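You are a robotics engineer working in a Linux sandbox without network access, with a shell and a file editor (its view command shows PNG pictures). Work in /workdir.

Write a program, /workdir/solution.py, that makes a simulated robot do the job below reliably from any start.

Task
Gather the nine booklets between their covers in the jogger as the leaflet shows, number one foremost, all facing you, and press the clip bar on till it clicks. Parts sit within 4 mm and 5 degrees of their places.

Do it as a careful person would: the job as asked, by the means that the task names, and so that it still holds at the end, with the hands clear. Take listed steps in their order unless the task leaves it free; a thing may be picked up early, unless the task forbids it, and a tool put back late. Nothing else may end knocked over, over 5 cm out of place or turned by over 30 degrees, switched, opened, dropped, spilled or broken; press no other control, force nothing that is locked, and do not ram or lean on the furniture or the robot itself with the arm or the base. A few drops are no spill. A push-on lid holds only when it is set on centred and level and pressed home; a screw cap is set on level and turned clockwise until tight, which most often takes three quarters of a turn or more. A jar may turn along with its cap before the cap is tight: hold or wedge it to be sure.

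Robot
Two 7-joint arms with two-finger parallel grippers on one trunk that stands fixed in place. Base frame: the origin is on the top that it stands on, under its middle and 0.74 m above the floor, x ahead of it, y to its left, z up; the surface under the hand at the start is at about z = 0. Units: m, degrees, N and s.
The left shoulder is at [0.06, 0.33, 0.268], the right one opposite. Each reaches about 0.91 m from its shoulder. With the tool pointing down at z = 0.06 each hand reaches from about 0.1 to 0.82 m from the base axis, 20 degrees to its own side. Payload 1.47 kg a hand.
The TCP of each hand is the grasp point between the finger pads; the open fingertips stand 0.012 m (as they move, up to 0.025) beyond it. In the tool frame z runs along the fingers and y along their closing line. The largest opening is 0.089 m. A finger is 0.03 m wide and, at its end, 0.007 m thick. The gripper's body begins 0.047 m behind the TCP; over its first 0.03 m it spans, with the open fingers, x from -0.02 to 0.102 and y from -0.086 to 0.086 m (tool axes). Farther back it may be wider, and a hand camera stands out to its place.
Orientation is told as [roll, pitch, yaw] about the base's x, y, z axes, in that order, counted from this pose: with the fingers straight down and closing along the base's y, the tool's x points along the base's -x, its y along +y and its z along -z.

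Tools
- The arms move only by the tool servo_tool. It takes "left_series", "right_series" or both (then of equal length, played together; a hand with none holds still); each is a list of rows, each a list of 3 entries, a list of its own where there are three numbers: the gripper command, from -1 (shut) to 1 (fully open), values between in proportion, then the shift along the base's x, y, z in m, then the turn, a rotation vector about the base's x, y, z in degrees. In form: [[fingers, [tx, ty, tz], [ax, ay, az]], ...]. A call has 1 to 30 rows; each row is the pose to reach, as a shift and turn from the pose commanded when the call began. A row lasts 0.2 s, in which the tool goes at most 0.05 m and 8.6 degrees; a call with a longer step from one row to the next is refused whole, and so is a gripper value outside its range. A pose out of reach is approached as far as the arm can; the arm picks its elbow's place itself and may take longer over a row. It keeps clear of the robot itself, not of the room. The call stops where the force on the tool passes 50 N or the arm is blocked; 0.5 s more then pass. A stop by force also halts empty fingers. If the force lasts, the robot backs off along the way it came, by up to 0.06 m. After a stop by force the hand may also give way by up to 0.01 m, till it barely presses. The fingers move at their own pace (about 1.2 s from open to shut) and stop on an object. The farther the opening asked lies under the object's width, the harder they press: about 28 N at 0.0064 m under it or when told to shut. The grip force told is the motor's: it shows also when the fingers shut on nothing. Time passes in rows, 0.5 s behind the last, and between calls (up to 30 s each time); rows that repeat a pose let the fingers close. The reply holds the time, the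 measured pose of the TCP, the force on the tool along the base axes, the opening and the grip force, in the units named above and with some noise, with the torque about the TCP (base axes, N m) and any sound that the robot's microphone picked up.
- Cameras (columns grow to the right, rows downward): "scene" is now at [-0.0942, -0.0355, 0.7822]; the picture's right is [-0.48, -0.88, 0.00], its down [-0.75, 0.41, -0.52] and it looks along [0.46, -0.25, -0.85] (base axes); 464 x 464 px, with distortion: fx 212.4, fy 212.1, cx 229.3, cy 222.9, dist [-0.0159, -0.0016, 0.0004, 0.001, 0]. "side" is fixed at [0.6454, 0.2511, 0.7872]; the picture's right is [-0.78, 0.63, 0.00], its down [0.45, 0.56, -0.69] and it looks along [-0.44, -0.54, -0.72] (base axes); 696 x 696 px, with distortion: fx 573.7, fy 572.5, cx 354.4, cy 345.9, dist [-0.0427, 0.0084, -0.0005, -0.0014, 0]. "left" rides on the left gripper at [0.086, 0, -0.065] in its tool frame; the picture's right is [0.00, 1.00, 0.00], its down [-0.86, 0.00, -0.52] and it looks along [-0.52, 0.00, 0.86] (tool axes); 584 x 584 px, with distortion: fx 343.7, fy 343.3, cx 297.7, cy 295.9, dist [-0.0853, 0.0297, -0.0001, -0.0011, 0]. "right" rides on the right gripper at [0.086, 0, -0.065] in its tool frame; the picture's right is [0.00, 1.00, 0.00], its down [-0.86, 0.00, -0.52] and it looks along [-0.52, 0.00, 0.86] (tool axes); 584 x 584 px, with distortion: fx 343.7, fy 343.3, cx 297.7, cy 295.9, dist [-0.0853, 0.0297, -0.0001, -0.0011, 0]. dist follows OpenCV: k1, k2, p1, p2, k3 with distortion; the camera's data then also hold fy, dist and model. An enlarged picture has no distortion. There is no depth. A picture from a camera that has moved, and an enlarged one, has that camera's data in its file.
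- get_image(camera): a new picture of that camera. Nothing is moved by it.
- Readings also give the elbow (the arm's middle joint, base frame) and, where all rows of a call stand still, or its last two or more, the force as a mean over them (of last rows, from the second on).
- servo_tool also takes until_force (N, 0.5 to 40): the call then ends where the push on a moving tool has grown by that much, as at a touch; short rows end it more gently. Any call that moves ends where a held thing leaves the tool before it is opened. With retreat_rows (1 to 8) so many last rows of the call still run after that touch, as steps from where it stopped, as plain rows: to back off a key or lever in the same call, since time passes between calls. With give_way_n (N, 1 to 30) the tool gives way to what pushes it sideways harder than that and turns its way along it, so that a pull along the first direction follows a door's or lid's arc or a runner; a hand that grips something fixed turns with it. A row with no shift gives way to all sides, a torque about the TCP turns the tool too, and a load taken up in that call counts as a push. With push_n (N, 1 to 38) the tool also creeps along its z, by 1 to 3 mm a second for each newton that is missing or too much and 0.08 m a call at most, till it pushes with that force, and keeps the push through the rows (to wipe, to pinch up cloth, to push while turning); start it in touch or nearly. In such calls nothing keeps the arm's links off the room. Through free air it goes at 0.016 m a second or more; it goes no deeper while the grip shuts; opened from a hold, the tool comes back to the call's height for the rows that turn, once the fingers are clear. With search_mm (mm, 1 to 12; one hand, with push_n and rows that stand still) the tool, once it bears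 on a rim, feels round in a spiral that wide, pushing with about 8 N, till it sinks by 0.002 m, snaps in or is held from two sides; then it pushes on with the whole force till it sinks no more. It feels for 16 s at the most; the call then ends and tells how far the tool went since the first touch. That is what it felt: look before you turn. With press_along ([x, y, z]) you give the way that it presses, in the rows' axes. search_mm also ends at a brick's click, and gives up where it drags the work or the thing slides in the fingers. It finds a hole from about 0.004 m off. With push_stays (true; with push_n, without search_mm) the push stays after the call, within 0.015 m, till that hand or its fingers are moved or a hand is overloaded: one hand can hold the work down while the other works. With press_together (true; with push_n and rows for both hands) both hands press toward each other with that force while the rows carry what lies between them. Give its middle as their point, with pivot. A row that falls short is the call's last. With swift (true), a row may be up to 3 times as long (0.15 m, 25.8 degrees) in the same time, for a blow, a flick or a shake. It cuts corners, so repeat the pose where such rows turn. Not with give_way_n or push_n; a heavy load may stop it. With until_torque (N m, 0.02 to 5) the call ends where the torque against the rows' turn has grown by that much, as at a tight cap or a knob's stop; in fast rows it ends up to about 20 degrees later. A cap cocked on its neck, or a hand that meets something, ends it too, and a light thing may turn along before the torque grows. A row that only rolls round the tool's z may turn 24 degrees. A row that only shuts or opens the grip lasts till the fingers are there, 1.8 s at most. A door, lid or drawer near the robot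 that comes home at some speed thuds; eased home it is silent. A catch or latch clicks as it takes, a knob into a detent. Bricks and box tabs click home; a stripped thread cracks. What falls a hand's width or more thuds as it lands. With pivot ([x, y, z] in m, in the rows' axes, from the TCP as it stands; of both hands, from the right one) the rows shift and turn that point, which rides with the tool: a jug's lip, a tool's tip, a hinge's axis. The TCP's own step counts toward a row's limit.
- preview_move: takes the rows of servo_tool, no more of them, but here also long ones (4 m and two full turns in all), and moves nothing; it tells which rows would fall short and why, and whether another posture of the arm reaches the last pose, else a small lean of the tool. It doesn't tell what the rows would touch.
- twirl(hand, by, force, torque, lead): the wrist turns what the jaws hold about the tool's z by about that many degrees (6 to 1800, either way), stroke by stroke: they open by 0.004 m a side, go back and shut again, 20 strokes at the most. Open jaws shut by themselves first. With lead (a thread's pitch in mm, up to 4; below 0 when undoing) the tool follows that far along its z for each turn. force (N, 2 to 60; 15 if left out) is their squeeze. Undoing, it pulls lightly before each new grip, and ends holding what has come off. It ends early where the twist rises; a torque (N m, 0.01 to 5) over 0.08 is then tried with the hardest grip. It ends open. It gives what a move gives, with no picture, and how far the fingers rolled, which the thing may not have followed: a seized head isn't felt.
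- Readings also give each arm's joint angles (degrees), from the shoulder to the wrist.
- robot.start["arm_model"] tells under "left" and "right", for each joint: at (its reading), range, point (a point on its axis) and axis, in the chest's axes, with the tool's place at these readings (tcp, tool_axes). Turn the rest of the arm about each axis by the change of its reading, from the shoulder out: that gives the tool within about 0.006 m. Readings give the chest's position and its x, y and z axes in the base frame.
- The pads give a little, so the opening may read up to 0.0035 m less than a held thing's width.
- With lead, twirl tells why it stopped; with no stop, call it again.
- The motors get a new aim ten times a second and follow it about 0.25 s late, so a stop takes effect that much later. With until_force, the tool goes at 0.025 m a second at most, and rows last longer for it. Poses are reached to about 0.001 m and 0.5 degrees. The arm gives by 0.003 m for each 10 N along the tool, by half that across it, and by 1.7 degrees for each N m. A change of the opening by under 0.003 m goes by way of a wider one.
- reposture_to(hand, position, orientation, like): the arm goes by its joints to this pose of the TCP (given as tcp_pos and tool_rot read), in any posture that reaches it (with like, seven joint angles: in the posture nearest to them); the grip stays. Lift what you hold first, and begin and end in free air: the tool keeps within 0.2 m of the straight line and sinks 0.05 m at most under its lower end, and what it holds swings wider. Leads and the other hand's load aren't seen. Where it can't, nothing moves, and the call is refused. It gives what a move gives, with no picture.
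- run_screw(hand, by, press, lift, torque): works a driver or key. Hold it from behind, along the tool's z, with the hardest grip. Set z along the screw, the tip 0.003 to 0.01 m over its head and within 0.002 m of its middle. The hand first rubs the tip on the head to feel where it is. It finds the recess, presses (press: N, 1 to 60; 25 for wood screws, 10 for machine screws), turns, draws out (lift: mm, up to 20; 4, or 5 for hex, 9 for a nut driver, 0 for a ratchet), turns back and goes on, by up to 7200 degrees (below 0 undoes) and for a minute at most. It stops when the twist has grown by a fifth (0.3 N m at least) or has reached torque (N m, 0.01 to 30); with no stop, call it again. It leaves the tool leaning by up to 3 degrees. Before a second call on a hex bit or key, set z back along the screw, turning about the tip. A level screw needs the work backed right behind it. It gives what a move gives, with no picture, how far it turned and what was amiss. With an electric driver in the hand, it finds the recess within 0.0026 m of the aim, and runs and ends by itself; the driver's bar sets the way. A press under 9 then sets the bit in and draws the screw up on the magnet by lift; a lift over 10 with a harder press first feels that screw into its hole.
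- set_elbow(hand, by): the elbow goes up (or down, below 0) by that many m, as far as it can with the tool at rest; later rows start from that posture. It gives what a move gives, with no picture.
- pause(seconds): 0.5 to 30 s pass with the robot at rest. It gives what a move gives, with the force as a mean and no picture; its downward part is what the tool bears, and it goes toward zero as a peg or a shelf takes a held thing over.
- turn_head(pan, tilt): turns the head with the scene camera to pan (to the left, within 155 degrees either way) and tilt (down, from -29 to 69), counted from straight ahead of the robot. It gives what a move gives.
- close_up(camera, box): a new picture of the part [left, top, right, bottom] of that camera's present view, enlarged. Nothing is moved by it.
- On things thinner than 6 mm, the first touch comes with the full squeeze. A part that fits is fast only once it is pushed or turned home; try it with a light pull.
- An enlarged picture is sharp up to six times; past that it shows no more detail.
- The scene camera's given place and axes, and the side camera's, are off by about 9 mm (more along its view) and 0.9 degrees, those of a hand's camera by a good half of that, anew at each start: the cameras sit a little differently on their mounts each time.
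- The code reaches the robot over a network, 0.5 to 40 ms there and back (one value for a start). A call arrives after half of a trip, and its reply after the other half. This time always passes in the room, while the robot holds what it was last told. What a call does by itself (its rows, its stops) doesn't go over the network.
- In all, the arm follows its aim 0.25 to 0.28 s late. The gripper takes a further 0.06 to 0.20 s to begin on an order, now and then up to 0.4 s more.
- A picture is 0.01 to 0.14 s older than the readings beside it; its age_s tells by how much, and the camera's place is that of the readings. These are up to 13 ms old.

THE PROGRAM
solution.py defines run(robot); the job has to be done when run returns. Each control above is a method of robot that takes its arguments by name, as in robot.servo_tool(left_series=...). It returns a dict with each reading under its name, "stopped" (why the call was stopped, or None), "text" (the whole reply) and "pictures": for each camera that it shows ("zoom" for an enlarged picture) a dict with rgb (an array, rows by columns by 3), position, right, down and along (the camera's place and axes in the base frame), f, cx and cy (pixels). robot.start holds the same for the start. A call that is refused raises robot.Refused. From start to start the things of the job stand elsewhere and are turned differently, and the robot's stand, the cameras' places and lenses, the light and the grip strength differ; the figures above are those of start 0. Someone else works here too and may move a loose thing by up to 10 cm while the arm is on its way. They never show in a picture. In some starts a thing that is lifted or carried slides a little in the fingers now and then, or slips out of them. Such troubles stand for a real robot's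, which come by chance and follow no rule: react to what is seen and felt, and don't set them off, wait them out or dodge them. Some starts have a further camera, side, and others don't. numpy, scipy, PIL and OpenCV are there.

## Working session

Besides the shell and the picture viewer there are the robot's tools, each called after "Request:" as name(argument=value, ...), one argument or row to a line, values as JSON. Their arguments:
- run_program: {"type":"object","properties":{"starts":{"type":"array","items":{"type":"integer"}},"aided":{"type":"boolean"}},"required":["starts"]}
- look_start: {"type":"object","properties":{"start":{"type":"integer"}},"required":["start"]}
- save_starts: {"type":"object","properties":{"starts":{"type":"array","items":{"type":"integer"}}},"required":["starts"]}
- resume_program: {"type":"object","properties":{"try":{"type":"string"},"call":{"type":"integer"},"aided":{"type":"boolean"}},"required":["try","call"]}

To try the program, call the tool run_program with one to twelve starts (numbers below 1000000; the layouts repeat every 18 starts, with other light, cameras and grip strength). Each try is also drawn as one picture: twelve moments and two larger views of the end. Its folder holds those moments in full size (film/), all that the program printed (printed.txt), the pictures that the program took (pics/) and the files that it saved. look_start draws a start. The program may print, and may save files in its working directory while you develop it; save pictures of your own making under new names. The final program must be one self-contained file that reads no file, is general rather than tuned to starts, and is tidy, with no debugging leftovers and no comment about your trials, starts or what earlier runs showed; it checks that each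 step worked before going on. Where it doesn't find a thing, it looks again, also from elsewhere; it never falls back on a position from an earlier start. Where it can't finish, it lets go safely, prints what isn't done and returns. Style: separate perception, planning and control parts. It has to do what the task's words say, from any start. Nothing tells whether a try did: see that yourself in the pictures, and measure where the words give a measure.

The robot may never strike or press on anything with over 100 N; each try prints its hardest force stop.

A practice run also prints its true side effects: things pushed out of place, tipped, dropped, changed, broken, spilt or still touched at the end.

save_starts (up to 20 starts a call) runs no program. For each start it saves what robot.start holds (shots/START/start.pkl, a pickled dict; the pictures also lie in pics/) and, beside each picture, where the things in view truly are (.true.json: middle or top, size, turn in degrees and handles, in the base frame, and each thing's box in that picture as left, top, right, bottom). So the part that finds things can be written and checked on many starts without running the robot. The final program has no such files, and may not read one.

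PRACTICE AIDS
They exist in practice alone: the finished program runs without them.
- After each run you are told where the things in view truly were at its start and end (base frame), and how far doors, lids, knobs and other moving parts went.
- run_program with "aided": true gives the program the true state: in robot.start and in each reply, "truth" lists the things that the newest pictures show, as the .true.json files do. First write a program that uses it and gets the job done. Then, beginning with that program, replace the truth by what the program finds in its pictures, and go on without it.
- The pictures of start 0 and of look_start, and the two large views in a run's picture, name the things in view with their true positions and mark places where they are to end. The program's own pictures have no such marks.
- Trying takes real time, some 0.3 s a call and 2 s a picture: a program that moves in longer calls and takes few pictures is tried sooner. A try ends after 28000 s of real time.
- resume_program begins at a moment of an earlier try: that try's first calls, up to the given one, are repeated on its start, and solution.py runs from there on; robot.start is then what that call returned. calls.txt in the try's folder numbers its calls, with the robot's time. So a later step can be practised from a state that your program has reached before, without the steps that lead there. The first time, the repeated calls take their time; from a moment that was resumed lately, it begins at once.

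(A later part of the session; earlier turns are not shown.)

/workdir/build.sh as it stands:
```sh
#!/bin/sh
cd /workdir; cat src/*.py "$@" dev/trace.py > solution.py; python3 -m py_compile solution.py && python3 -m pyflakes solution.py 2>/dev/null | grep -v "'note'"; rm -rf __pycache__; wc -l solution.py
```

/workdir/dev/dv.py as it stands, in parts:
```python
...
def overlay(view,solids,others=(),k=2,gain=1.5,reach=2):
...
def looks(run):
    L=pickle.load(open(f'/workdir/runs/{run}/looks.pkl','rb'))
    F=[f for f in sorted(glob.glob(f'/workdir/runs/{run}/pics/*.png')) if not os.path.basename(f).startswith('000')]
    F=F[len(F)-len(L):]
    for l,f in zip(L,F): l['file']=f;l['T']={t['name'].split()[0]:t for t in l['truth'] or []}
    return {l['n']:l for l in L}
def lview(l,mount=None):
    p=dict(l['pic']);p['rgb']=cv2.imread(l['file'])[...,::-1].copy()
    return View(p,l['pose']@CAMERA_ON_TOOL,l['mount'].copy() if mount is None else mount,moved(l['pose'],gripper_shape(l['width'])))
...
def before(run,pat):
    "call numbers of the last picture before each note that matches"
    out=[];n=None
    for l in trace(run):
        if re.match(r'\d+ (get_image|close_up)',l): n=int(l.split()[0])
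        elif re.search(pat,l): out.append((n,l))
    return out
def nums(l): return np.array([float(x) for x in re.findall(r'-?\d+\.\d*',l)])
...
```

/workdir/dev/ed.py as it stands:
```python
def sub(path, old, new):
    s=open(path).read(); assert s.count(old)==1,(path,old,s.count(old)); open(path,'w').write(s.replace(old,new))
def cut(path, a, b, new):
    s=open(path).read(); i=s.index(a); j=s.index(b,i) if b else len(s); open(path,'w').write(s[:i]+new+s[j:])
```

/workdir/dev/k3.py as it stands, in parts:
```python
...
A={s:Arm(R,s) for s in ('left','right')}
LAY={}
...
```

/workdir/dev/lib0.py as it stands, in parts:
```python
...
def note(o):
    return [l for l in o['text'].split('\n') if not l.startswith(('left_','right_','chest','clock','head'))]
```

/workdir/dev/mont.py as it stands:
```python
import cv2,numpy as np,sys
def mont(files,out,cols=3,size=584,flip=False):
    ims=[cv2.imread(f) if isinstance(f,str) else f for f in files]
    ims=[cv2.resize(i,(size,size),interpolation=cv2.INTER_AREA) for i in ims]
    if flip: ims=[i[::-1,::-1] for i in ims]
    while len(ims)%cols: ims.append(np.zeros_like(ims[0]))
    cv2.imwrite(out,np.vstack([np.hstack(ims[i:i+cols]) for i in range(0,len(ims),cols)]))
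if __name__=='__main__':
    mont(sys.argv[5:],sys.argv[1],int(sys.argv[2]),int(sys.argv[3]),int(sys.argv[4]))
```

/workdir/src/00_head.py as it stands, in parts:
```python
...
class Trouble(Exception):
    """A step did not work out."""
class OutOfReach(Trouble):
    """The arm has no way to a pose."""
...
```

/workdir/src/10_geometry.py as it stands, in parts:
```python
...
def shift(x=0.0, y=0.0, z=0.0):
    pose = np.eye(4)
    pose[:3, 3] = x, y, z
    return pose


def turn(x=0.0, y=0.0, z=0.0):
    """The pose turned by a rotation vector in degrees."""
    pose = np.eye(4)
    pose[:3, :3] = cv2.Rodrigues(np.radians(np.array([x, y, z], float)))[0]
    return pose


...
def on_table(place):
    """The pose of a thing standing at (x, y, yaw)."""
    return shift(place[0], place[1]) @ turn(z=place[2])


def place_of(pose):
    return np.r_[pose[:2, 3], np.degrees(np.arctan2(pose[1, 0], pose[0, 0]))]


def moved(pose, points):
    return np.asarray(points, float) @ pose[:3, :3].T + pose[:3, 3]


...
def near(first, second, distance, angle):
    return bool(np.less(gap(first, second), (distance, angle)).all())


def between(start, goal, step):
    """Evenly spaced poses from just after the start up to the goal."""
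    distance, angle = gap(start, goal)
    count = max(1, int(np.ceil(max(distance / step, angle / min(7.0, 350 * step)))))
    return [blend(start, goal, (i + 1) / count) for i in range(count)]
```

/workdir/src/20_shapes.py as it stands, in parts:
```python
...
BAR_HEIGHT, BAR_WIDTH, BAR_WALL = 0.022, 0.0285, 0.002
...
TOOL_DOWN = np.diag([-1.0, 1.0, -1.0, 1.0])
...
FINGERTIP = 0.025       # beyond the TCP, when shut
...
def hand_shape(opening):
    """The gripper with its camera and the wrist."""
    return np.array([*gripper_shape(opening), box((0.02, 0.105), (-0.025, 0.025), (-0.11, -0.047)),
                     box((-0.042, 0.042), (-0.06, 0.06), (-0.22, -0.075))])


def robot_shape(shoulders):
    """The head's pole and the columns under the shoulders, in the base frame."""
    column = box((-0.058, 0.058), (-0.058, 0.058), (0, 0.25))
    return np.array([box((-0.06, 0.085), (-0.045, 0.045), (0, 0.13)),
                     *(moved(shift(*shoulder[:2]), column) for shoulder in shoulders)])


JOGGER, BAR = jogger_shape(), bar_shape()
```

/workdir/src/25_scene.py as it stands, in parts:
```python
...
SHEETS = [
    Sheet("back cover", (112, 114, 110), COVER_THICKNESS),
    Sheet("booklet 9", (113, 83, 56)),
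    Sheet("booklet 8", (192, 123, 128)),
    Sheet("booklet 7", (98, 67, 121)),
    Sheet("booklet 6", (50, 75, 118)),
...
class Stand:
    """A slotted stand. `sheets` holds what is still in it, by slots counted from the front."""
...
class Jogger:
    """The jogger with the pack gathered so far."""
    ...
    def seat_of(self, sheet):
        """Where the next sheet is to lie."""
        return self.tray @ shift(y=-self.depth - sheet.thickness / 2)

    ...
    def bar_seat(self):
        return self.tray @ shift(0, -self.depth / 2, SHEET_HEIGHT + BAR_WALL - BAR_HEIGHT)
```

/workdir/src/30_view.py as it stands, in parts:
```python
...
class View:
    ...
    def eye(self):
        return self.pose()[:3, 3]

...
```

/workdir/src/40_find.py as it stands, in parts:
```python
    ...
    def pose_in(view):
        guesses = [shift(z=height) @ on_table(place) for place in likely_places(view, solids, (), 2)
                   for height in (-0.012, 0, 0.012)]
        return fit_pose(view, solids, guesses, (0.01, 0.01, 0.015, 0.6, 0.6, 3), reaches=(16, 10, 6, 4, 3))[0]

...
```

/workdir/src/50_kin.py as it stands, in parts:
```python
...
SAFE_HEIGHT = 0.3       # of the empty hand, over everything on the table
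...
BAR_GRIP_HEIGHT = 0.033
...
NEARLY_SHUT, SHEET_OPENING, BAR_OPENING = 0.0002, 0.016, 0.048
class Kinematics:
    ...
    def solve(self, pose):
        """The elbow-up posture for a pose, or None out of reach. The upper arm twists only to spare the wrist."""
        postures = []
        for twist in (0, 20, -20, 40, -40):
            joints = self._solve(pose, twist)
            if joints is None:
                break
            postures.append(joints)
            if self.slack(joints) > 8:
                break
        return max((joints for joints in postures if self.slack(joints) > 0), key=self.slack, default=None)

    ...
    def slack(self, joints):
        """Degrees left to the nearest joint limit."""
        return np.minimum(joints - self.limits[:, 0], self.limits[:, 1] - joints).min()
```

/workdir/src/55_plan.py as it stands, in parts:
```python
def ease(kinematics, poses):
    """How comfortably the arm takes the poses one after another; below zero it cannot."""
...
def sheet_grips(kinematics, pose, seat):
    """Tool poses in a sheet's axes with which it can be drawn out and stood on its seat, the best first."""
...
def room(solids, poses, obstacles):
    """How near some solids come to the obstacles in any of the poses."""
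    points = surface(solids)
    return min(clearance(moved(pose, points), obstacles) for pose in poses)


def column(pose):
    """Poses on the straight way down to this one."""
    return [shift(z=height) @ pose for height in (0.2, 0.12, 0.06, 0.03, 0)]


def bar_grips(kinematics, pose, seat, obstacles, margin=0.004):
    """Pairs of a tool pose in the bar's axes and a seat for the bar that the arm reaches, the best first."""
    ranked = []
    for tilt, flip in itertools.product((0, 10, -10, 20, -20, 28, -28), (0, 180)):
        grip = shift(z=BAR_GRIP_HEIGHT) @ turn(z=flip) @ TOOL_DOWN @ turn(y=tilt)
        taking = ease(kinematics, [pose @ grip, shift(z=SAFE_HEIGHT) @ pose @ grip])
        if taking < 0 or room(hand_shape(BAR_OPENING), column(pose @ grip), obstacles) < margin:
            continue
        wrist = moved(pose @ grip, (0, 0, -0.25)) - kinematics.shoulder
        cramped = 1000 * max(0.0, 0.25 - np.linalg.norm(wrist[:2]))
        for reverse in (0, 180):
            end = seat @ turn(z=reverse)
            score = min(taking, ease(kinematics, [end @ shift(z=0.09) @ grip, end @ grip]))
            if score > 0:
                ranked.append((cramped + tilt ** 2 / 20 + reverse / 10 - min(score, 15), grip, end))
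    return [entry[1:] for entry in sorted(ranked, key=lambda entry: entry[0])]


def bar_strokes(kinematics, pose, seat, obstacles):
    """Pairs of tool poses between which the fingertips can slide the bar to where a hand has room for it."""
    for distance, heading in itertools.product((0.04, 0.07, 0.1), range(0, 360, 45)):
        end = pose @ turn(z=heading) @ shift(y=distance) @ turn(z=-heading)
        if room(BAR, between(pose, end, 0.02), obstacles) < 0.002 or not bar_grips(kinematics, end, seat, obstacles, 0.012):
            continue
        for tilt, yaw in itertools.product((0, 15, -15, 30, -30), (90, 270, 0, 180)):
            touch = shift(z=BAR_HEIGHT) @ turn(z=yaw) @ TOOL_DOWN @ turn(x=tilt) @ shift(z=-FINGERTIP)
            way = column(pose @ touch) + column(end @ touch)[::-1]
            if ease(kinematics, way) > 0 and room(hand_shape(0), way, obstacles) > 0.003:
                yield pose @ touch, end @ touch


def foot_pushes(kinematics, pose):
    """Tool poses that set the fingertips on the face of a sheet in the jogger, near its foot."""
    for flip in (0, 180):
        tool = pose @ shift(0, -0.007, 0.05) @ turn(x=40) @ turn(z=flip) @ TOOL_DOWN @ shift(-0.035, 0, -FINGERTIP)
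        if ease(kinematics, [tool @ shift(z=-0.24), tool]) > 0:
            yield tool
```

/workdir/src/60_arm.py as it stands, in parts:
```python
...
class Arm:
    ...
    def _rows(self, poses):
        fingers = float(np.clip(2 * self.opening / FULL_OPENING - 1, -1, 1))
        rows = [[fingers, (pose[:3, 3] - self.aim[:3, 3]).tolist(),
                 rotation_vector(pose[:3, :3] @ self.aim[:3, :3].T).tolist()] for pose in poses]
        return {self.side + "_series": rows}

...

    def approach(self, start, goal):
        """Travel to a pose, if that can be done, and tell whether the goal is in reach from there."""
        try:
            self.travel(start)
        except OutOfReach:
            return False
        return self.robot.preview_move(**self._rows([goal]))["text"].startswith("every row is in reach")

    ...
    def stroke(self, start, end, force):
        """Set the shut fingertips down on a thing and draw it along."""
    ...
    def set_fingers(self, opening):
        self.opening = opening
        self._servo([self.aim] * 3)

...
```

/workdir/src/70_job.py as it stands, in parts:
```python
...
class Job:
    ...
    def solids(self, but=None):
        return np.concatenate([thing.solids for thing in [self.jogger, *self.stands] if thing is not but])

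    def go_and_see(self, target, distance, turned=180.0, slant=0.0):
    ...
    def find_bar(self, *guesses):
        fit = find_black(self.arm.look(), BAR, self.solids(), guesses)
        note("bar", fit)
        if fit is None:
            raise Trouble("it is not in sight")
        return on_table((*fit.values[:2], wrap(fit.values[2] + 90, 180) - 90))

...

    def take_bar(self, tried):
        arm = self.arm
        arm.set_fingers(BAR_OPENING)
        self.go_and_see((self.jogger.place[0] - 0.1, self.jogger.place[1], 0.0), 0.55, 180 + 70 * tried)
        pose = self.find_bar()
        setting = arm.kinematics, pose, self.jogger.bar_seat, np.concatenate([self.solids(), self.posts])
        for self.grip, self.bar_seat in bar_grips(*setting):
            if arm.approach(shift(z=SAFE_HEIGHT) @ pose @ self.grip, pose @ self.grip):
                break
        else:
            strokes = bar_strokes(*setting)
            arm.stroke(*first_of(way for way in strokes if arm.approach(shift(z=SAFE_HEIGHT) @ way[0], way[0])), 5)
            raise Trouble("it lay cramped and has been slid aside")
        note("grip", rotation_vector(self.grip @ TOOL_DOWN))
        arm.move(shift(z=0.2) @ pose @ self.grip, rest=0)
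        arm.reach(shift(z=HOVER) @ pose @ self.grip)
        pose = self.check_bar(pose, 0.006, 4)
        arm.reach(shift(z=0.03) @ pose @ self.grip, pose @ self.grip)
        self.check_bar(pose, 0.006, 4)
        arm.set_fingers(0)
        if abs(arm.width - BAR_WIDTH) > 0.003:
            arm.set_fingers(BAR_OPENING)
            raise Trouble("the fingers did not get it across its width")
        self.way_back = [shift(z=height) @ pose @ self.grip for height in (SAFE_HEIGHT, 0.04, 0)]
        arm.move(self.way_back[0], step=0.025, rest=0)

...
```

View /workdir/runs/017_start15/film.png

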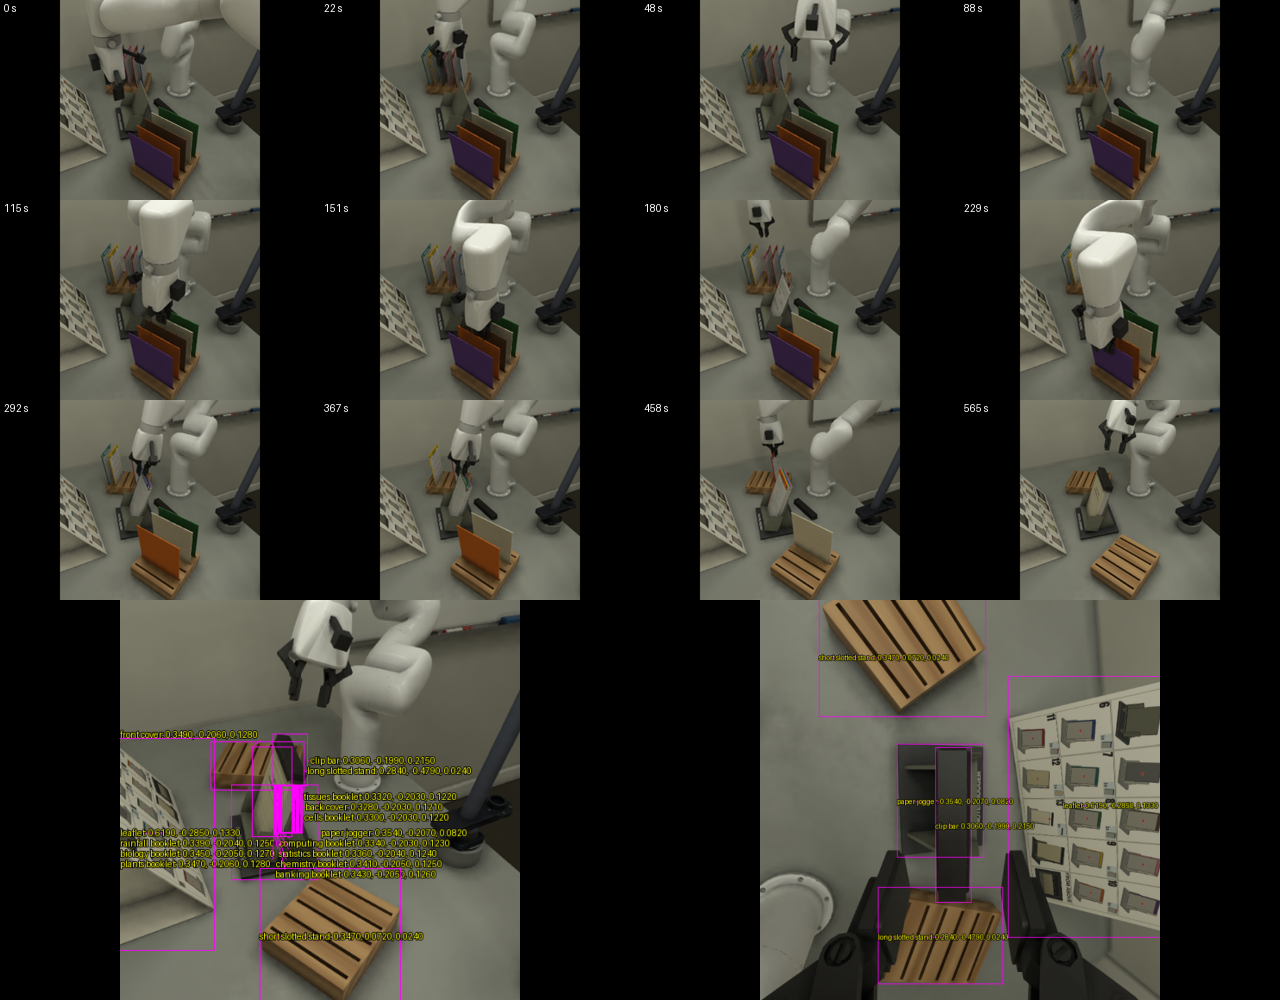

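```bash
cd /workdir && cat > dev/k7.py <<'E'
exec(open('dev/k3.py').read().split('def one')[0])
posts=robot_shape([a.kinematics.shoulder for a in A.values()])
for a in A.values(): a.kinematics.elbow_room=.3
for L in range(18):
    l=LAY[L]; j=Jogger(l['j']); j.pack=SHEETS; K=A['left' if l['j'][1]>0 else 'right'].kinematics
    S=[]
    for n in (5,6):
        s=Stand(n);s.place=l['s%d'%n];s.sheets={};S.append(s.solids)
    G=bar_grips(K,on_table(l['b']),j.bar_seat,np.concatenate([j.solids,*S,posts]))
    print(L,[(int(round(np.degrees(np.arcsin(g[0,2])))),int(np.sign(g[0,0])),'R' if not near(e,j.bar_seat,1,5) else '', int(ease(K,[e@shift(z=.09)@g,e@g]))) for g,e in G][:8])
E
python3 dev/k7.py
```

```text
0 [(10, 1, '', 64), (10, -1, '', 64), (20, 1, '', 63), (20, -1, '', 63), (10, 1, 'R', 62), (10, -1, 'R', 62), (0, 1, '', 64), (0, -1, '', 64)]
1 [(-20, 1, '', 18), (-20, -1, '', 18), (-20, 1, 'R', 15), (-20, -1, 'R', 15), (-28, 1, '', 21), (-28, -1, '', 21), (-28, 1, 'R', 17), (-28, -1, 'R', 17)]
2 [(0, 1, '', 58), (0, -1, '', 58), (10, 1, '', 54), (10, -1, '', 54), (-10, 1, '', 64), (-10, -1, '', 64), (20, 1, '', 50), (20, -1, '', 49)]
3 [(28, -1, 'R', 20), (28, 1, 'R', 17)]
4 [(10, -1, '', 63), (0, 1, '', 59), (0, -1, '', 59), (10, 1, '', 56), (10, -1, 'R', 54), (0, 1, 'R', 59), (0, -1, 'R', 59), (10, 1, 'R', 54)]
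5 [(20, -1, '', 65), (20, 1, '', 65), (28, -1, '', 65), (28, 1, '', 64), (20, -1, 'R', 62), (20, 1, 'R', 62), (28, -1, 'R', 61), (28, 1, 'R', 61)]
6 [(20, 1, '', 52), (28, 1, '', 49), (20, 1, 'R', 40), (28, 1, 'R', 37)]
7 [(20, -1, '', 59), (20, 1, '', 59), (28, -1, '', 60), (20, -1, 'R', 53), (20, 1, 'R', 53), (10, -1, '', 58), (28, 1, '', 59), (28, -1, 'R', 51)]
8 [(0, -1, '', 55), (10, -1, '', 52), (-10, -1, '', 59), (0, 1, '', 55), (-10, 1, '', 59), (10, 1, '', 52), (0, -1, 'R', 55), (20, -1, '', 50)]
9 [(10, 1, '', 7), (10, -1, '', 7), (20, -1, '', 4), (20, 1, '', 4), (10, 1, 'R', 19), (10, -1, 'R', 19), (20, -1, 'R', 24), (20, 1, 'R', 19)]
10 []
11 [(-10, 1, '', 46), (-10, 1, 'R', 58), (-20, 1, '', 40), (-20, 1, 'R', 63), (-28, 1, '', 36), (-28, 1, 'R', 62)]
12 [(28, 1, '', 62), (28, -1, '', 62), (20, 1, '', 61), (20, -1, '', 61), (28, 1, 'R', 56), (28, -1, 'R', 56), (20, 1, 'R', 57), (20, -1, 'R', 57)]
13 [(20, -1, '', 64), (20, 1, '', 64), (28, 1, '', 61), (28, -1, '', 65), (20, -1, 'R', 59), (20, 1, 'R', 59), (28, 1, 'R', 57), (28, -1, 'R', 57)]
14 [(-10, -1, '', 48), (-10, 1, '', 58), (-20, 1, '', 63), (-10, -1, 'R', 48), (-10, 1, 'R', 48), (-20, -1, '', 44), (0, -1, '', 53), (0, 1, '', 53)]
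15 [(20, -1, '', 0), (20, 1, '', 0), (20, 1, 'R', 8), (20, -1, 'R', 28), (28, -1, 'R', 33), (28, 1, 'R', 5)]
16 [(20, 1, '', 15), (20, -1, '', 60), (28, -1, '', 63), (28, 1, '', 13), (20, 1, 'R', 26), (20, -1, 'R', 26), (10, -1, '', 52), (28, -1, 'R', 20)]
17 [(10, 1, '', 11), (20, 1, '', 3), (10, 1, 'R', 10), (20, 1, 'R', 5)]
```

```bash
cd /workdir && cat > dev/k8.py <<'E'
exec(open('dev/k3.py').read().split('def one')[0])
posts=robot_shape([a.kinematics.shoulder for a in A.values()])
K=A['right'].kinematics;K.elbow_room=.3
_bg=bar_grips
def layout(seed):
    rng=np.random.default_rng(seed);U=rng.uniform
    base=(-90,90,90,180,0)[seed%5]
    while True:
        j=Jogger(np.array([U(.27,.40),U(-.25,-.09),base+U(-20,20)]));S=[]
        for n,sg in ((5,1),(6,-1)):
            s=Stand(n);s.place=np.array([U(.21,.41),j.place[1]+sg*U(.215,.3),U(-127,-53)]);S.append(s)
        b=on_table([j.place[0]-U(.135,.235),j.place[1]+U(-.03,.11),U(-125,-55)])
        obs=np.concatenate([j.solids,*[s.solids for s in S],posts])
        if b[0,3]>.1 and room(BAR,[b],obs)>.015 and all(room(s.solids[:1],[np.eye(4)],np.concatenate([j.solids,posts]))>.015 for s in S): return j,S,b
def one(seed):
    global bar_grips
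    j,S,b=layout(seed)
    sh=sum(not sheet_grips(K,s.pose_in(i),j.seat_of(SHEETS[1])) for s in S for i in range(s.slots))
    for s in S: s.sheets={}
    j.pack=SHEETS;obs=np.concatenate([j.solids,*[s.solids for s in S],posts]);out=[]
    for keep in (0,1):
        bar_grips=lambda *a:[x for x in _bg(*a) if not keep or near(x[1],j.bar_seat,1,5)]
        out.append('grip' if bar_grips(K,b,j.bar_seat,obs) else 'stroke' if next(bar_strokes(K,b,j.bar_seat,obs),None) else 'NONE')
    return seed,j.place.round(2).tolist(),place_of(b).round(2).tolist(),sh,out
if __name__=='__main__':
  with Pool(2) as p:
    rs=p.map(one,range(150))
    from collections import Counter
    print(Counter((r[0]%5,*r[4]) for r in rs))
    for r in rs:
        if r[3] or 'NONE' in r[4]: print(r)
E
time OMP_NUM_THREADS=1 python3 dev/k8.py
```

```text
Counter({(0, 'grip', 'grip'): 27, (3, 'grip', 'grip'): 25, (4, 'grip', 'grip'): 25, (1, 'grip', 'grip'): 24, (2, 'grip', 'grip'): 23, (4, 'stroke', 'stroke'): 4, (3, 'stroke', 'stroke'): 4, (2, 'grip', 'NONE'): 3, (0, 'stroke', 'stroke'): 3, (2, 'grip', 'stroke'): 2, (1, 'stroke', 'stroke'): 2, (1, 'grip', 'NONE'): 2, (3, 'NONE', 'NONE'): 1, (2, 'stroke', 'stroke'): 1, (4, 'NONE', 'NONE'): 1, (1, 'stroke', 'NONE'): 1, (2, 'NONE', 'NONE'): 1, (1, 'NONE', 'NONE'): 1})
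(2, [0.3, -0.2, 102.57], [0.1, -0.15, -114.5], 0, ['grip', 'NONE'])
(8, [0.31, -0.09, 172.75], [0.13, -0.09, -107.0], 0, ['NONE', 'NONE'])
(24, [0.3, -0.12, -7.0], [0.14, -0.04, -115.08], 0, ['NONE', 'NONE'])
(36, [0.29, -0.19, 105.75], [0.14, -0.17, -96.41], 0, ['stroke', 'NONE'])
(52, [0.35, -0.16, 90.78], [0.12, -0.06, -91.83], 0, ['NONE', 'NONE'])
(67, [0.29, -0.16, 102.09], [0.14, -0.14, -98.77], 0, ['grip', 'NONE'])
(96, [0.29, -0.18, 107.53], [0.15, -0.2, -59.29], 0, ['grip', 'NONE'])
(102, [0.29, -0.16, 102.95], [0.13, -0.17, -100.81], 0, ['grip', 'NONE'])
(111, [0.29, -0.22, 90.24], [0.14, -0.21, -74.92], 0, ['grip', 'NONE'])
(116, [0.29, -0.11, 108.29], [0.11, -0.1, -112.52], 0, ['NONE', 'NONE'])
real	4m1.961s
user	7m15.665s
sys	0m26.755s
```

```bash
cd /workdir && cat > /tmp/e.py <<'E'
exec(open('dev/ed.py').read())
J='src/70_job.py';P='src/55_plan.py'
cut(P,'def bar_grips(','def foot_pushes','''def bar_grips(kinematics, pose, seat, obstacles, margin=0.004):
    """Tool poses in the bar's axes with which it can be picked up and pressed on its seat, the best first."""
    ranked = []
    for tilt, flip in itertools.product((0, 10, -10, 20, -20, 28, -28), (0, 180)):
        grip = shift(z=BAR_GRIP_HEIGHT) @ turn(z=flip) @ TOOL_DOWN @ turn(y=tilt)
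        taking = [pose @ grip, shift(z=SAFE_HEIGHT) @ pose @ grip]
        putting = [seat @ shift(z=0.09) @ grip, seat @ grip]
        score = min(ease(kinematics, taking), ease(kinematics, putting))
        if score > 0 and room(hand_shape(BAR_OPENING), column(pose @ grip), obstacles) > margin:
            wrist = moved(pose @ grip, (0, 0, -0.25)) - kinematics.shoulder
            cramped = 1000 * max(0.0, 0.25 - np.linalg.norm(wrist[:2]))
            ranked.append((cramped + tilt ** 2 / 20 - min(score, 15), grip))
    return [grip for _, grip in sorted(ranked, key=lambda pair: pair[0])]


def bar_strokes(kinematics, pose, seat, obstacles):
    """Pairs of tool poses between which the fingertips can slide the bar to where a hand has room for it."""
    ends = [pose @ turn(z=heading) @ shift(y=distance) @ turn(z=-heading)
            for distance in (0.04, 0.07, 0.1, 0.14) for heading in range(0, 360, 30)]
    ends = [end for end in ends if room(BAR, between(pose, end, 0.02), obstacles) > 0.002
            and bar_grips(kinematics, end, seat, obstacles, 0.012)]
    for lean, end, tilt, yaw in itertools.product((0, 12, -12), ends, (0, 15, -15, 30, -30), (90, 270, 0, 180)):
        touch = shift(z=BAR_HEIGHT) @ turn(z=yaw) @ TOOL_DOWN @ turn(tilt, lean) @ shift(z=-FINGERTIP)
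        way = column(pose @ touch) + column(end @ touch)[::-1]
        if room(hand_shape(0), way[4:6], obstacles) > 0.003 and ease(kinematics, way) > 0 and room(hand_shape(0), way, obstacles) > 0.003:
            yield pose @ touch, end @ touch


''')
E
python3 /tmp/e.py; cat > dev/k9.py <<'E'
exec(open('dev/k8.py').read().split('def one(seed)')[0])
def one(seed):
    if seed<0:
        l=LAY[-seed]; j=Jogger(l['j']); S=[Stand(5),Stand(6)]; b=on_table(l['b'])
        for s in S: s.place=l['s%d'%s.slots]
    else: j,S,b=layout(seed)
    for s in S: s.sheets={}
    j.pack=SHEETS;obs=np.concatenate([j.solids,*[s.solids for s in S],posts]);out=[];t=time.time()
    for rev in (0,180):
        seat=j.bar_seat@turn(z=rev)
        if bar_grips(K,b,seat,obs): out=('grip',rev);break
        w=next(bar_strokes(K,b,seat,obs),None)
        if w: out=('stroke',rev,(w[1]-w[0])[:2,3].round(2),(w[0][:3,2]).round(2),K.solve(w[0]).round());break
    return seed,j.place.round(2).tolist(),place_of(b).round(2).tolist(),out,round(time.time()-t)
if __name__=='__main__':
  with Pool(2) as p:
    for r in p.map(one,[-1,-3,-10,2,8,24,36,52,67,96,102,111,116],1): print(r)
E
time OMP_NUM_THREADS=1 python3 dev/k9.py
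```

```text
(-1, [0.39, -0.21, 107.0], [0.24, -0.18, -90.0], ('grip', 0), 1)
(-3, [0.34, -0.24, 92.0], [0.2, -0.18, -93.0], ('stroke', 0, array([-0.02,  0.04]), array([-0.01, -0.26, -0.97]), array([  54.,  -20.,    0.,  171.,  -12.,   43., -113.])), 7)
(-10, [0.38, -0.18, -179.0], [0.25, -0.17, -88.0], ('stroke', 0, array([-0.04,  0.02]), array([ 0.,  0., -1.]), array([  10.,  -25.,   40.,  172.,   31.,   32., -162.])), 9)
(2, [0.3, -0.2, 102.57], [0.1, -0.15, -114.5], ('grip', 180), 4)
(8, [0.31, -0.09, 172.75], [0.13, -0.09, -107.0], [], 29)
(24, [0.3, -0.12, -7.0], [0.14, -0.04, -115.08], [], 24)
(36, [0.29, -0.19, 105.75], [0.14, -0.17, -96.41], ('stroke', 180, array([-0.03,  0.02]), array([-0.03, -0.26, -0.97]), array([  67.,  -24.,    0.,  173.,   -6.,   46., -102.])), 9)
(52, [0.35, -0.16, 90.78], [0.12, -0.06, -91.83], ('stroke', 0, array([-0.  , -0.04]), array([-0.25,  0.21, -0.94]), array([ 70., -17.,   0., 171.,  46.,  26., -60.])), 4)
(67, [0.29, -0.16, 102.09], [0.14, -0.14, -98.77], ('grip', 180), 2)
(96, [0.29, -0.18, 107.53], [0.15, -0.2, -59.29], ('grip', 180), 3)
(102, [0.29, -0.16, 102.95], [0.13, -0.17, -100.81], ('grip', 180), 3)
(111, [0.29, -0.22, 90.24], [0.14, -0.21, -74.92], ('grip', 180), 3)
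(116, [0.29, -0.11, 108.29], [0.11, -0.1, -112.52], ('stroke', 0, array([ 0.01, -0.04]), array([-0.24,  0.1 , -0.97]), array([ 35., -27.,  40., 172.,  53.,  41., -40.])), 6)
real	0m55.253s
user	1m36.899s
sys	0m7.916s
```

```bash
cd /workdir && cat > /tmp/e.py <<'E'
exec(open('dev/ed.py').read())
J='src/70_job.py';P='src/55_plan.py'
sub(P,'if room(hand_shape(0), way[4:6], obstacles) > 0.003 and ease(kinematics, way) > 0 and room(hand_shape(0), way, obstacles) > 0.003:','if ease(kinematics, way) > 0 and room(hand_shape(0), way, obstacles) > 0.003:')
sub('src/50_kin.py','            if self.slack(joints) > 8:','            if abs(joints[6]) < self.limits[6, 1] - 8:')
cut(J,'    def take_bar(','        note("grip"','''    def approach_bar(self, pose):
        """Bring the hand over the bar, or slide a cramped bar aside. It is turned end for end only if need be."""
        arm, obstacles = self.arm, np.concatenate([self.solids(), self.posts])
        for seat in (self.jogger.bar_seat, self.jogger.bar_seat @ turn(z=180)):
            for grip in bar_grips(arm.kinematics, pose, seat, obstacles):
                if arm.approach(shift(z=SAFE_HEIGHT) @ pose @ grip, pose @ grip):
                    return grip, seat
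            for start, end in bar_strokes(arm.kinematics, pose, seat, obstacles):
                if arm.approach(shift(z=SAFE_HEIGHT) @ start, start, end):
                    arm.stroke(start, end, 5)
                    raise Trouble("it lay cramped and has been slid aside")
        raise OutOfReach("it is out of reach")

    def take_bar(self, tried):
        arm = self.arm
        arm.set_fingers(BAR_OPENING)
        self.go_and_see((self.jogger.place[0] - 0.1, self.jogger.place[1], 0.0), 0.55, 180 + 70 * tried)
        pose = self.find_bar()
        self.grip, self.bar_seat = self.approach_bar(pose)
''')
sub('src/60_arm.py','''    def approach(self, start, goal):
        """Travel to a pose, if that can be done, and tell whether the goal is in reach from there."""''','''    def approach(self, start, *goals):
        """Travel to a pose, if that can be done, and tell whether the goals are in reach from there."""''')
sub('src/60_arm.py','self._rows([goal]))["text"]','self._rows(goals))["text"]')
E
python3 /tmp/e.py; ./build.sh; grep -h preview runs/01[3-7]_start{1,10,3,9,15}/trace.txt | grep -v "every row is in reach'" | cut -c1-330 | head
```

```text
1446 solution.py
```

Request:
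run_program(
  starts=[3,1,10,0],
  aided=true,
)

```text
start 3: the program ran to its end; ended at 559 s after 251 calls; force stops 0; side effects: none; picture: runs/018_start3/film.png
truly, at the start (base frame, m): paper jogger middle [0.337, -0.242, 0.082], turned 92.0 degrees; back cover middle [0.358, -0.499, 0.113], turned -77.0 degrees; cells booklet middle [0.274, 0.078, 0.113], turned -92.0 degrees; tissues booklet middle [0.323, -0.507, 0.113], turned -77.0 degrees; computing booklet middle [0.346, 0.075, 0.113], turned -92.0 degrees; statistics booklet middle [0.252, -0.524, 0.113], turned -77.0 degrees; rainfall booklet middle [0.428, -0.483, 0.113], turned -77.0 degrees; chemistry booklet middle [0.202, 0.081, 0.113], turned -92.0 degrees; banking booklet middle [0.393, -0.491, 0.113], turned -77.0 degrees; biology booklet middle [0.31, 0.076, 0.113], turned -92.0 degrees; plants booklet middle [0.288, -0.515, 0.113], turned -77.0 degrees; front cover middle [0.239, 0.079, 0.113], turned -92.0 degrees; clip bar middle [0.197, -0.184, 0.011], turned -93.0 degrees; leaflet middle [0.628, -0.097, 0.133], turned -92.0 degrees; long slotted stand middle [0.332, -0.505, 0.024], turned -77.0 degrees; short slotted stand middle [0.266, 0.078, 0.024], turned -92.0 degrees
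truly, at the end (base frame, m): paper jogger middle [0.337, -0.242, 0.082], turned 92.0 degrees; back cover middle [0.311, -0.242, 0.121], turned 92.0 degrees; cells booklet middle [0.313, -0.242, 0.122], turned 92.0 degrees; tissues booklet middle [0.315, -0.243, 0.122], turned 92.0 degrees; computing booklet middle [0.317, -0.242, 0.123], turned 92.0 degrees; statistics booklet middle [0.319, -0.242, 0.124], turned 92.0 degrees; rainfall booklet middle [0.321, -0.242, 0.125], turned 92.0 degrees; chemistry booklet middle [0.323, -0.242, 0.125], turned 92.0 degrees; banking booklet middle [0.325, -0.242, 0.126], turned 92.0 degrees; biology booklet middle [0.328, -0.242, 0.127], turned 92.0 degrees; plants booklet middle [0.33, -0.242, 0.128], turned 92.0 degrees; front cover middle [0.332, -0.241, 0.128], turned 92.0 degrees; clip bar middle [0.289, -0.243, 0.215], turned 92.0 degrees; long slotted stand middle [0.332, -0.505, 0.024], turned -77.0 degrees
clip bar: it lay cramped and has been slid aside
Done: the pack is gathered and clipped.

start 1: the program ran to its end; ended at 554 s after 251 calls; force stops 0; side effects: none; picture: runs/018_start1/film.png
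truly, at the start (base frame, m): paper jogger middle [0.392, -0.206, 0.082], turned 107.0 degrees; back cover middle [0.304, -0.503, 0.113], turned -103.0 degrees; cells booklet middle [0.255, 0.051, 0.113], turned -98.0 degrees; tissues booklet middle [0.268, -0.495, 0.113], turned -103.0 degrees; computing booklet middle [0.326, 0.041, 0.113], turned -98.0 degrees; statistics booklet middle [0.198, -0.479, 0.113], turned -103.0 degrees; rainfall booklet middle [0.374, -0.518, 0.113], turned -103.0 degrees; chemistry booklet middle [0.183, 0.061, 0.113], turned -98.0 degrees; banking booklet middle [0.338, -0.51, 0.113], turned -103.0 degrees; biology booklet middle [0.29, 0.046, 0.113], turned -98.0 degrees; plants booklet middle [0.233, -0.487, 0.113], turned -103.0 degrees; front cover middle [0.219, 0.056, 0.113], turned -98.0 degrees; clip bar middle [0.242, -0.175, 0.011], turned -90.0 degrees; leaflet middle [0.655, -0.175, 0.133], turned -89.0 degrees; short slotted stand middle [0.247, 0.052, 0.024], turned -98.0 degrees
truly, at the end (base frame, m): paper jogger middle [0.392, -0.206, 0.082], turned 107.0 degrees; back cover middle [0.367, -0.214, 0.121], turned 107.0 degrees; cells booklet middle [0.369, -0.214, 0.122], turned 107.0 degrees; tissues booklet middle [0.371, -0.212, 0.122], turned 107.0 degrees; computing booklet middle [0.373, -0.212, 0.123], turned 107.0 degrees; statistics booklet middle [0.375, -0.212, 0.124], turned 107.0 degrees; rainfall booklet middle [0.377, -0.211, 0.125], turned 107.0 degrees; chemistry booklet middle [0.379, -0.21, 0.125], turned 107.0 degrees; banking booklet middle [0.381, -0.209, 0.126], turned 107.0 degrees; biology booklet middle [0.383, -0.209, 0.127], turned 107.0 degrees; plants booklet middle [0.385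, -0.209, 0.128], turned 107.0 degrees; front cover middle [0.387, -0.208, 0.128], turned 107.0 degrees; clip bar middle [0.346, -0.22, 0.215], turned 107.0 degrees; long slotted stand middle [0.278, -0.497, 0.024], turned -103.0 degrees; short slotted stand middle [0.247, 0.052, 0.024], turned -98.0 degrees; leaflet middle [0.655, -0.175, 0.133], turned -89.0 degrees
clip bar: it lay cramped and has been slid aside
Done: the pack is gathered and clipped.

start 10: the program ran to its end; ended at 561 s after 251 calls; force stops 0; side effects: none; picture: runs/018_start10/film.png
truly, at the start (base frame, m): paper jogger middle [0.385, -0.176, 0.082], turned -179.0 degrees; back cover middle [0.351, -0.425, 0.113], turned -64.0 degrees; cells booklet middle [0.222, 0.047, 0.113], turned -110.0 degrees; tissues booklet middle [0.319, -0.441, 0.113], turned -64.0 degrees; computing booklet middle [0.29, 0.022, 0.113], turned -110.0 degrees; statistics booklet middle [0.254, -0.472, 0.113], turned -64.0 degrees; rainfall booklet middle [0.416, -0.394, 0.113], turned -64.0 degrees; chemistry booklet middle [0.154, 0.071, 0.113], turned -110.0 degrees; banking booklet middle [0.384, -0.41, 0.113], turned -64.0 degrees; biology booklet middle [0.256, 0.034, 0.113], turned -110.0 degrees; plants booklet middle [0.286, -0.456, 0.113], turned -64.0 degrees; front cover middle [0.189, 0.058, 0.113], turned -110.0 degrees; clip bar middle [0.246, -0.167, 0.011], turned -88.0 degrees; long slotted stand middle [0.328, -0.437, 0.024], turned -64.0 degrees; leaflet middle [0.665, -0.311, 0.133], turned -94.0 degrees; short slotted stand middle [0.215, 0.049, 0.024], turned -110.0 degrees
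truly, at the end (base frame, m): paper jogger middle [0.385, -0.176, 0.082], turned -179.0 degrees; back cover middle [0.386, -0.202, 0.121], turned -179.0 degrees; cells booklet middle [0.386, -0.2, 0.122], turned -179.0 degrees; tissues booklet middle [0.386, -0.198, 0.122], turned -179.0 degrees; computing booklet middle [0.386, -0.196, 0.123], turned -179.0 degrees; statistics booklet middle [0.386, -0.194, 0.124], turned -179.0 degrees; rainfall booklet middle [0.386, -0.192, 0.125], turned -179.0 degrees; chemistry booklet middle [0.386, -0.19, 0.125], turned -179.0 degrees; banking booklet middle [0.386, -0.188, 0.126], turned -179.0 degrees; biology booklet middle [0.386, -0.186, 0.127], turned -179.0 degrees; plants booklet middle [0.386, -0.184, 0.128], turned -179.0 degrees; front cover middle [0.386, -0.182, 0.128], turned -179.0 degrees; clip bar middle [0.387, -0.225, 0.215], turned -179.0 degrees; long slotted stand middle [0.328, -0.437, 0.024], turned -64.0 degrees; leaflet middle [0.665, -0.311, 0.133], turned -94.0 degrees
clip bar: it lay cramped and has been slid aside
Done: the pack is gathered and clipped.

start 0: the program ran to its end; ended at 531 s after 252 calls; force stops 0; side effects: none; picture: runs/018_start0/film.png
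truly, at the start (base frame, m): paper jogger middle [0.378, -0.243, 0.082], turned -86.0 degrees; back cover middle [0.265, -0.48, 0.113], turned -92.0 degrees; cells booklet middle [0.395, -0.015, 0.113], turned -89.0 degrees; tissues booklet middle [0.229, -0.478, 0.113], turned -92.0 degrees; computing booklet middle [0.467, -0.014, 0.113], turned -89.0 degrees; statistics booklet middle [0.157, -0.475, 0.113], turned -92.0 degrees; rainfall booklet middle [0.337, -0.483, 0.113], turned -92.0 degrees; chemistry booklet middle [0.323, -0.017, 0.113], turned -89.0 degrees; banking booklet middle [0.301, -0.482, 0.113], turned -92.0 degrees; biology booklet middle [0.431, -0.015, 0.113], turned -89.0 degrees; plants booklet middle [0.193, -0.477, 0.113], turned -92.0 degrees; front cover middle [0.36, -0.016, 0.113], turned -89.0 degrees; clip bar middle [0.182, -0.136, 0.011], turned -63.0 degrees; short slotted stand middle [0.387, -0.016, 0.024], turned -89.0 degrees; leaflet middle [0.6, -0.102, 0.133], turned -89.0 degrees; long slotted stand middle [0.239, -0.479, 0.024], turned -92.0 degrees
truly, at the end (base frame, m): paper jogger middle [0.378, -0.243, 0.082], turned -86.0 degrees; back cover middle [0.403, -0.24, 0.121], turned -86.0 degrees; cells booklet middle [0.401, -0.24, 0.122], turned -86.0 degrees; tissues booklet middle [0.399, -0.241, 0.123], turned -86.0 degrees; computing booklet middle [0.397, -0.24, 0.123], turned -86.0 degrees; statistics booklet middle [0.395, -0.241, 0.124], turned -86.0 degrees; rainfall booklet middle [0.393, -0.241, 0.125], turned -86.0 degrees; chemistry booklet middle [0.391, -0.241, 0.126], turned -86.0 degrees; banking booklet middle [0.389, -0.241, 0.126], turned -86.0 degrees; biology booklet middle [0.387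, -0.241, 0.127], turned -86.0 degrees; plants booklet middle [0.385, -0.242, 0.128], turned -86.0 degrees; front cover middle [0.383, -0.242, 0.128], turned -86.0 degrees; clip bar middle [0.426, -0.239, 0.215], turned -86.0 degrees; leaflet middle [0.6, -0.102, 0.133], turned -89.0 degrees; short slotted stand middle [0.387, -0.016, 0.024], turned -89.0 degrees
booklet 1 in the jogger: its foot stood off and has been pushed home
Done: the pack is gathered and clipped.
```

```bash
cd /workdir && grep -H "leant\|hardest\|REFUSED" runs/018*/trace.txt | cut -c1-200; grep -h -B11 -A13 "its foot stood" runs/018_start0/trace.txt | cut -c1-200 | head -20; grep -h -B24 "its foot stood" runs/018_start0/trace.txt | grep "height"; cat > dev/s3.py <<'E'
import sys; sys.path.insert(0,'dev')
exec(open('dev/dv.py').read())
run='018_start0';L=looks(run);ims=[]
for n,l in before(run,'^# seat')[9:11]:
    k=L[n];v=lview(k)
    j=Jogger(nums([l for m,l in before(run,'^# jogger') if m<n][-1])[:3]); j.pack=SHEETS[:9]
    seat=j.seat_of(SHEETS[9]);t=k['T']['plants'];a=nums(l)
    print(l,t['centre'],t['tilt'],t['foot_top_z'],(moved(np.linalg.inv(seat),t['centre'])*1e3).round(1))
    p=seat@shift(*a[:3]/1e3)@turn(*a[3:6])
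    ims.append(overlay(v,moved(p,SHEETS[9].shape)[None],moved(on_table(j.place),JOGGER),k=2,gain=1.2)[100:800,300:900])
cv2.imwrite('v/s1.png',np.hstack(ims))
E
python3 dev/s3.py
```

```text
201 servo r 427.1  [0.4074,-0.2411,0.2644] [13.1,-0.1,93.8] [0.1,-0.3,-0.8] [0.03,-0.01,-0.01] 0.0162 0.0 [14,-12,-1,122,2,83,99]  
202 servo r 428.6  [0.4251,-0.2392,0.3121] [13.1,-0.1,93.8] [-0.4,-0.3,-0.4] [-0.01,-0.04,0.01] 0.0162 0.0 [13,-9,-1,111,2,91,99]  
203 get_image {'camera': 'right'} 
# seat [ 1.4 -4.2 -0. ] [-1.2  0.  -0.1] 0.83 178
204 repos r 432.9  [0.2737,-0.2854,0.3306] [18.7,0.1,-86.3] [0.7,0.7,-0.5] [0.03,-0.01,0.01] 0.0162 0.2 [17,-71,0,152,-4,80,-77]  
205 preview_move {} ['every row is in reach']
206 servo r 434.5  [0.2737,-0.2853,0.3306] [18.7,0.1,-86.3] [-0.3,0.7,0.0] [-0.03,-0.01,0.0] 0.0 23.2 [17,-71,0,152,-4,80,-77]  
207 servo r 441.0 {'until_force': 5} [0.3219,-0.2835,0.1904] [18.6,0.1,-86.4] [0.1,-0.8,-0.1] [-0.01,0.01,0.01] 0.0 22.1 [15,-61,-4,173,-8,50,-76]  
208 servo r 445.6 {'until_force': 5} [0.348,-0.2816,0.1107] [18.6,0.1,-86.4] [-0.4,-0.2,0.6] [0.01,-0.02,0.02] 0.0 22.6 [13,-38,-5,178,-12,22,-75]  
209 servo r 447.8 {'until_force': 3} [0.3561,-0.2794,0.102] [19.7,0.0,-86.3] [-1.2,0.1,1.1] [0.01,0.02,-0.01] 0.0 22.6 [12,-33,-4,177,-13,17,-74] STOP ['stopped in row 8 (right hand): touch']
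210 servo r 450.5  [0.2744,-0.2856,0.3303] [18.9,0.1,-86.4] [0.3,0.1,0.9] [0.01,0.01,0.0] 0.0 22.8 [19,-71,-1,152,-6,80,-76]  
#! booklet 1 in the jogger: its foot stood off and has been pushed home
211 servo r 452.1  [0.2744,-0.2857,0.3303] [18.9,0.1,-86.4] [-0.2,-0.7,0.4] [-0.03,-0.01,-0.03] 0.0161 0.0 [19,-71,-1,152,-6,80,-76]  
212 repos r 455.0  [0.3694,-0.2387,0.3678] [0.0,10.9,165.2] [0.0,0.0,0.3] [0.01,0.0,0.03] 0.0161 0.2 [22,-37,-1,129,-7,79,37]  
213 servo r 456.1  [0.3693,-0.2388,0.3677] [0.0,10.9,165.3] [-0.1,0.2,1.6] [0.0,0.02,0.02] 0.0161 0.0 [22,-38,-1,129,-7,79,37]  
214 get_image {'camera': 'right'} 
# seat [0.8 0.5 0.1] [-0.  0. -0.] 0.91 150
# == front cover
215 repos r 458.9  [0.3793,-0.0154,0.3108] [5.5,0.0,91.0] [0.1,-0.4,0.6] [-0.03,-0.04,-0.02] 0.0161 0.0 [42,-3,1,106,4,81,131]  
216 preview_move {} ['every row is in reach']
# height 39.9
# height 1.1
# seat [ 1.4 -4.2 -0. ] [-1.2  0.  -0.1] 0.83 178 [0.385, -0.243, 0.128] 20 [0.029, 0.227] [  0.6  -0.2 105.2]
# seat [0.8 0.5 0.1] [-0.  0. -0.] 0.91 150 [0.385, -0.243, 0.128] 20 [0.029, 0.227] [  0.6  -0.2 105.2]
```

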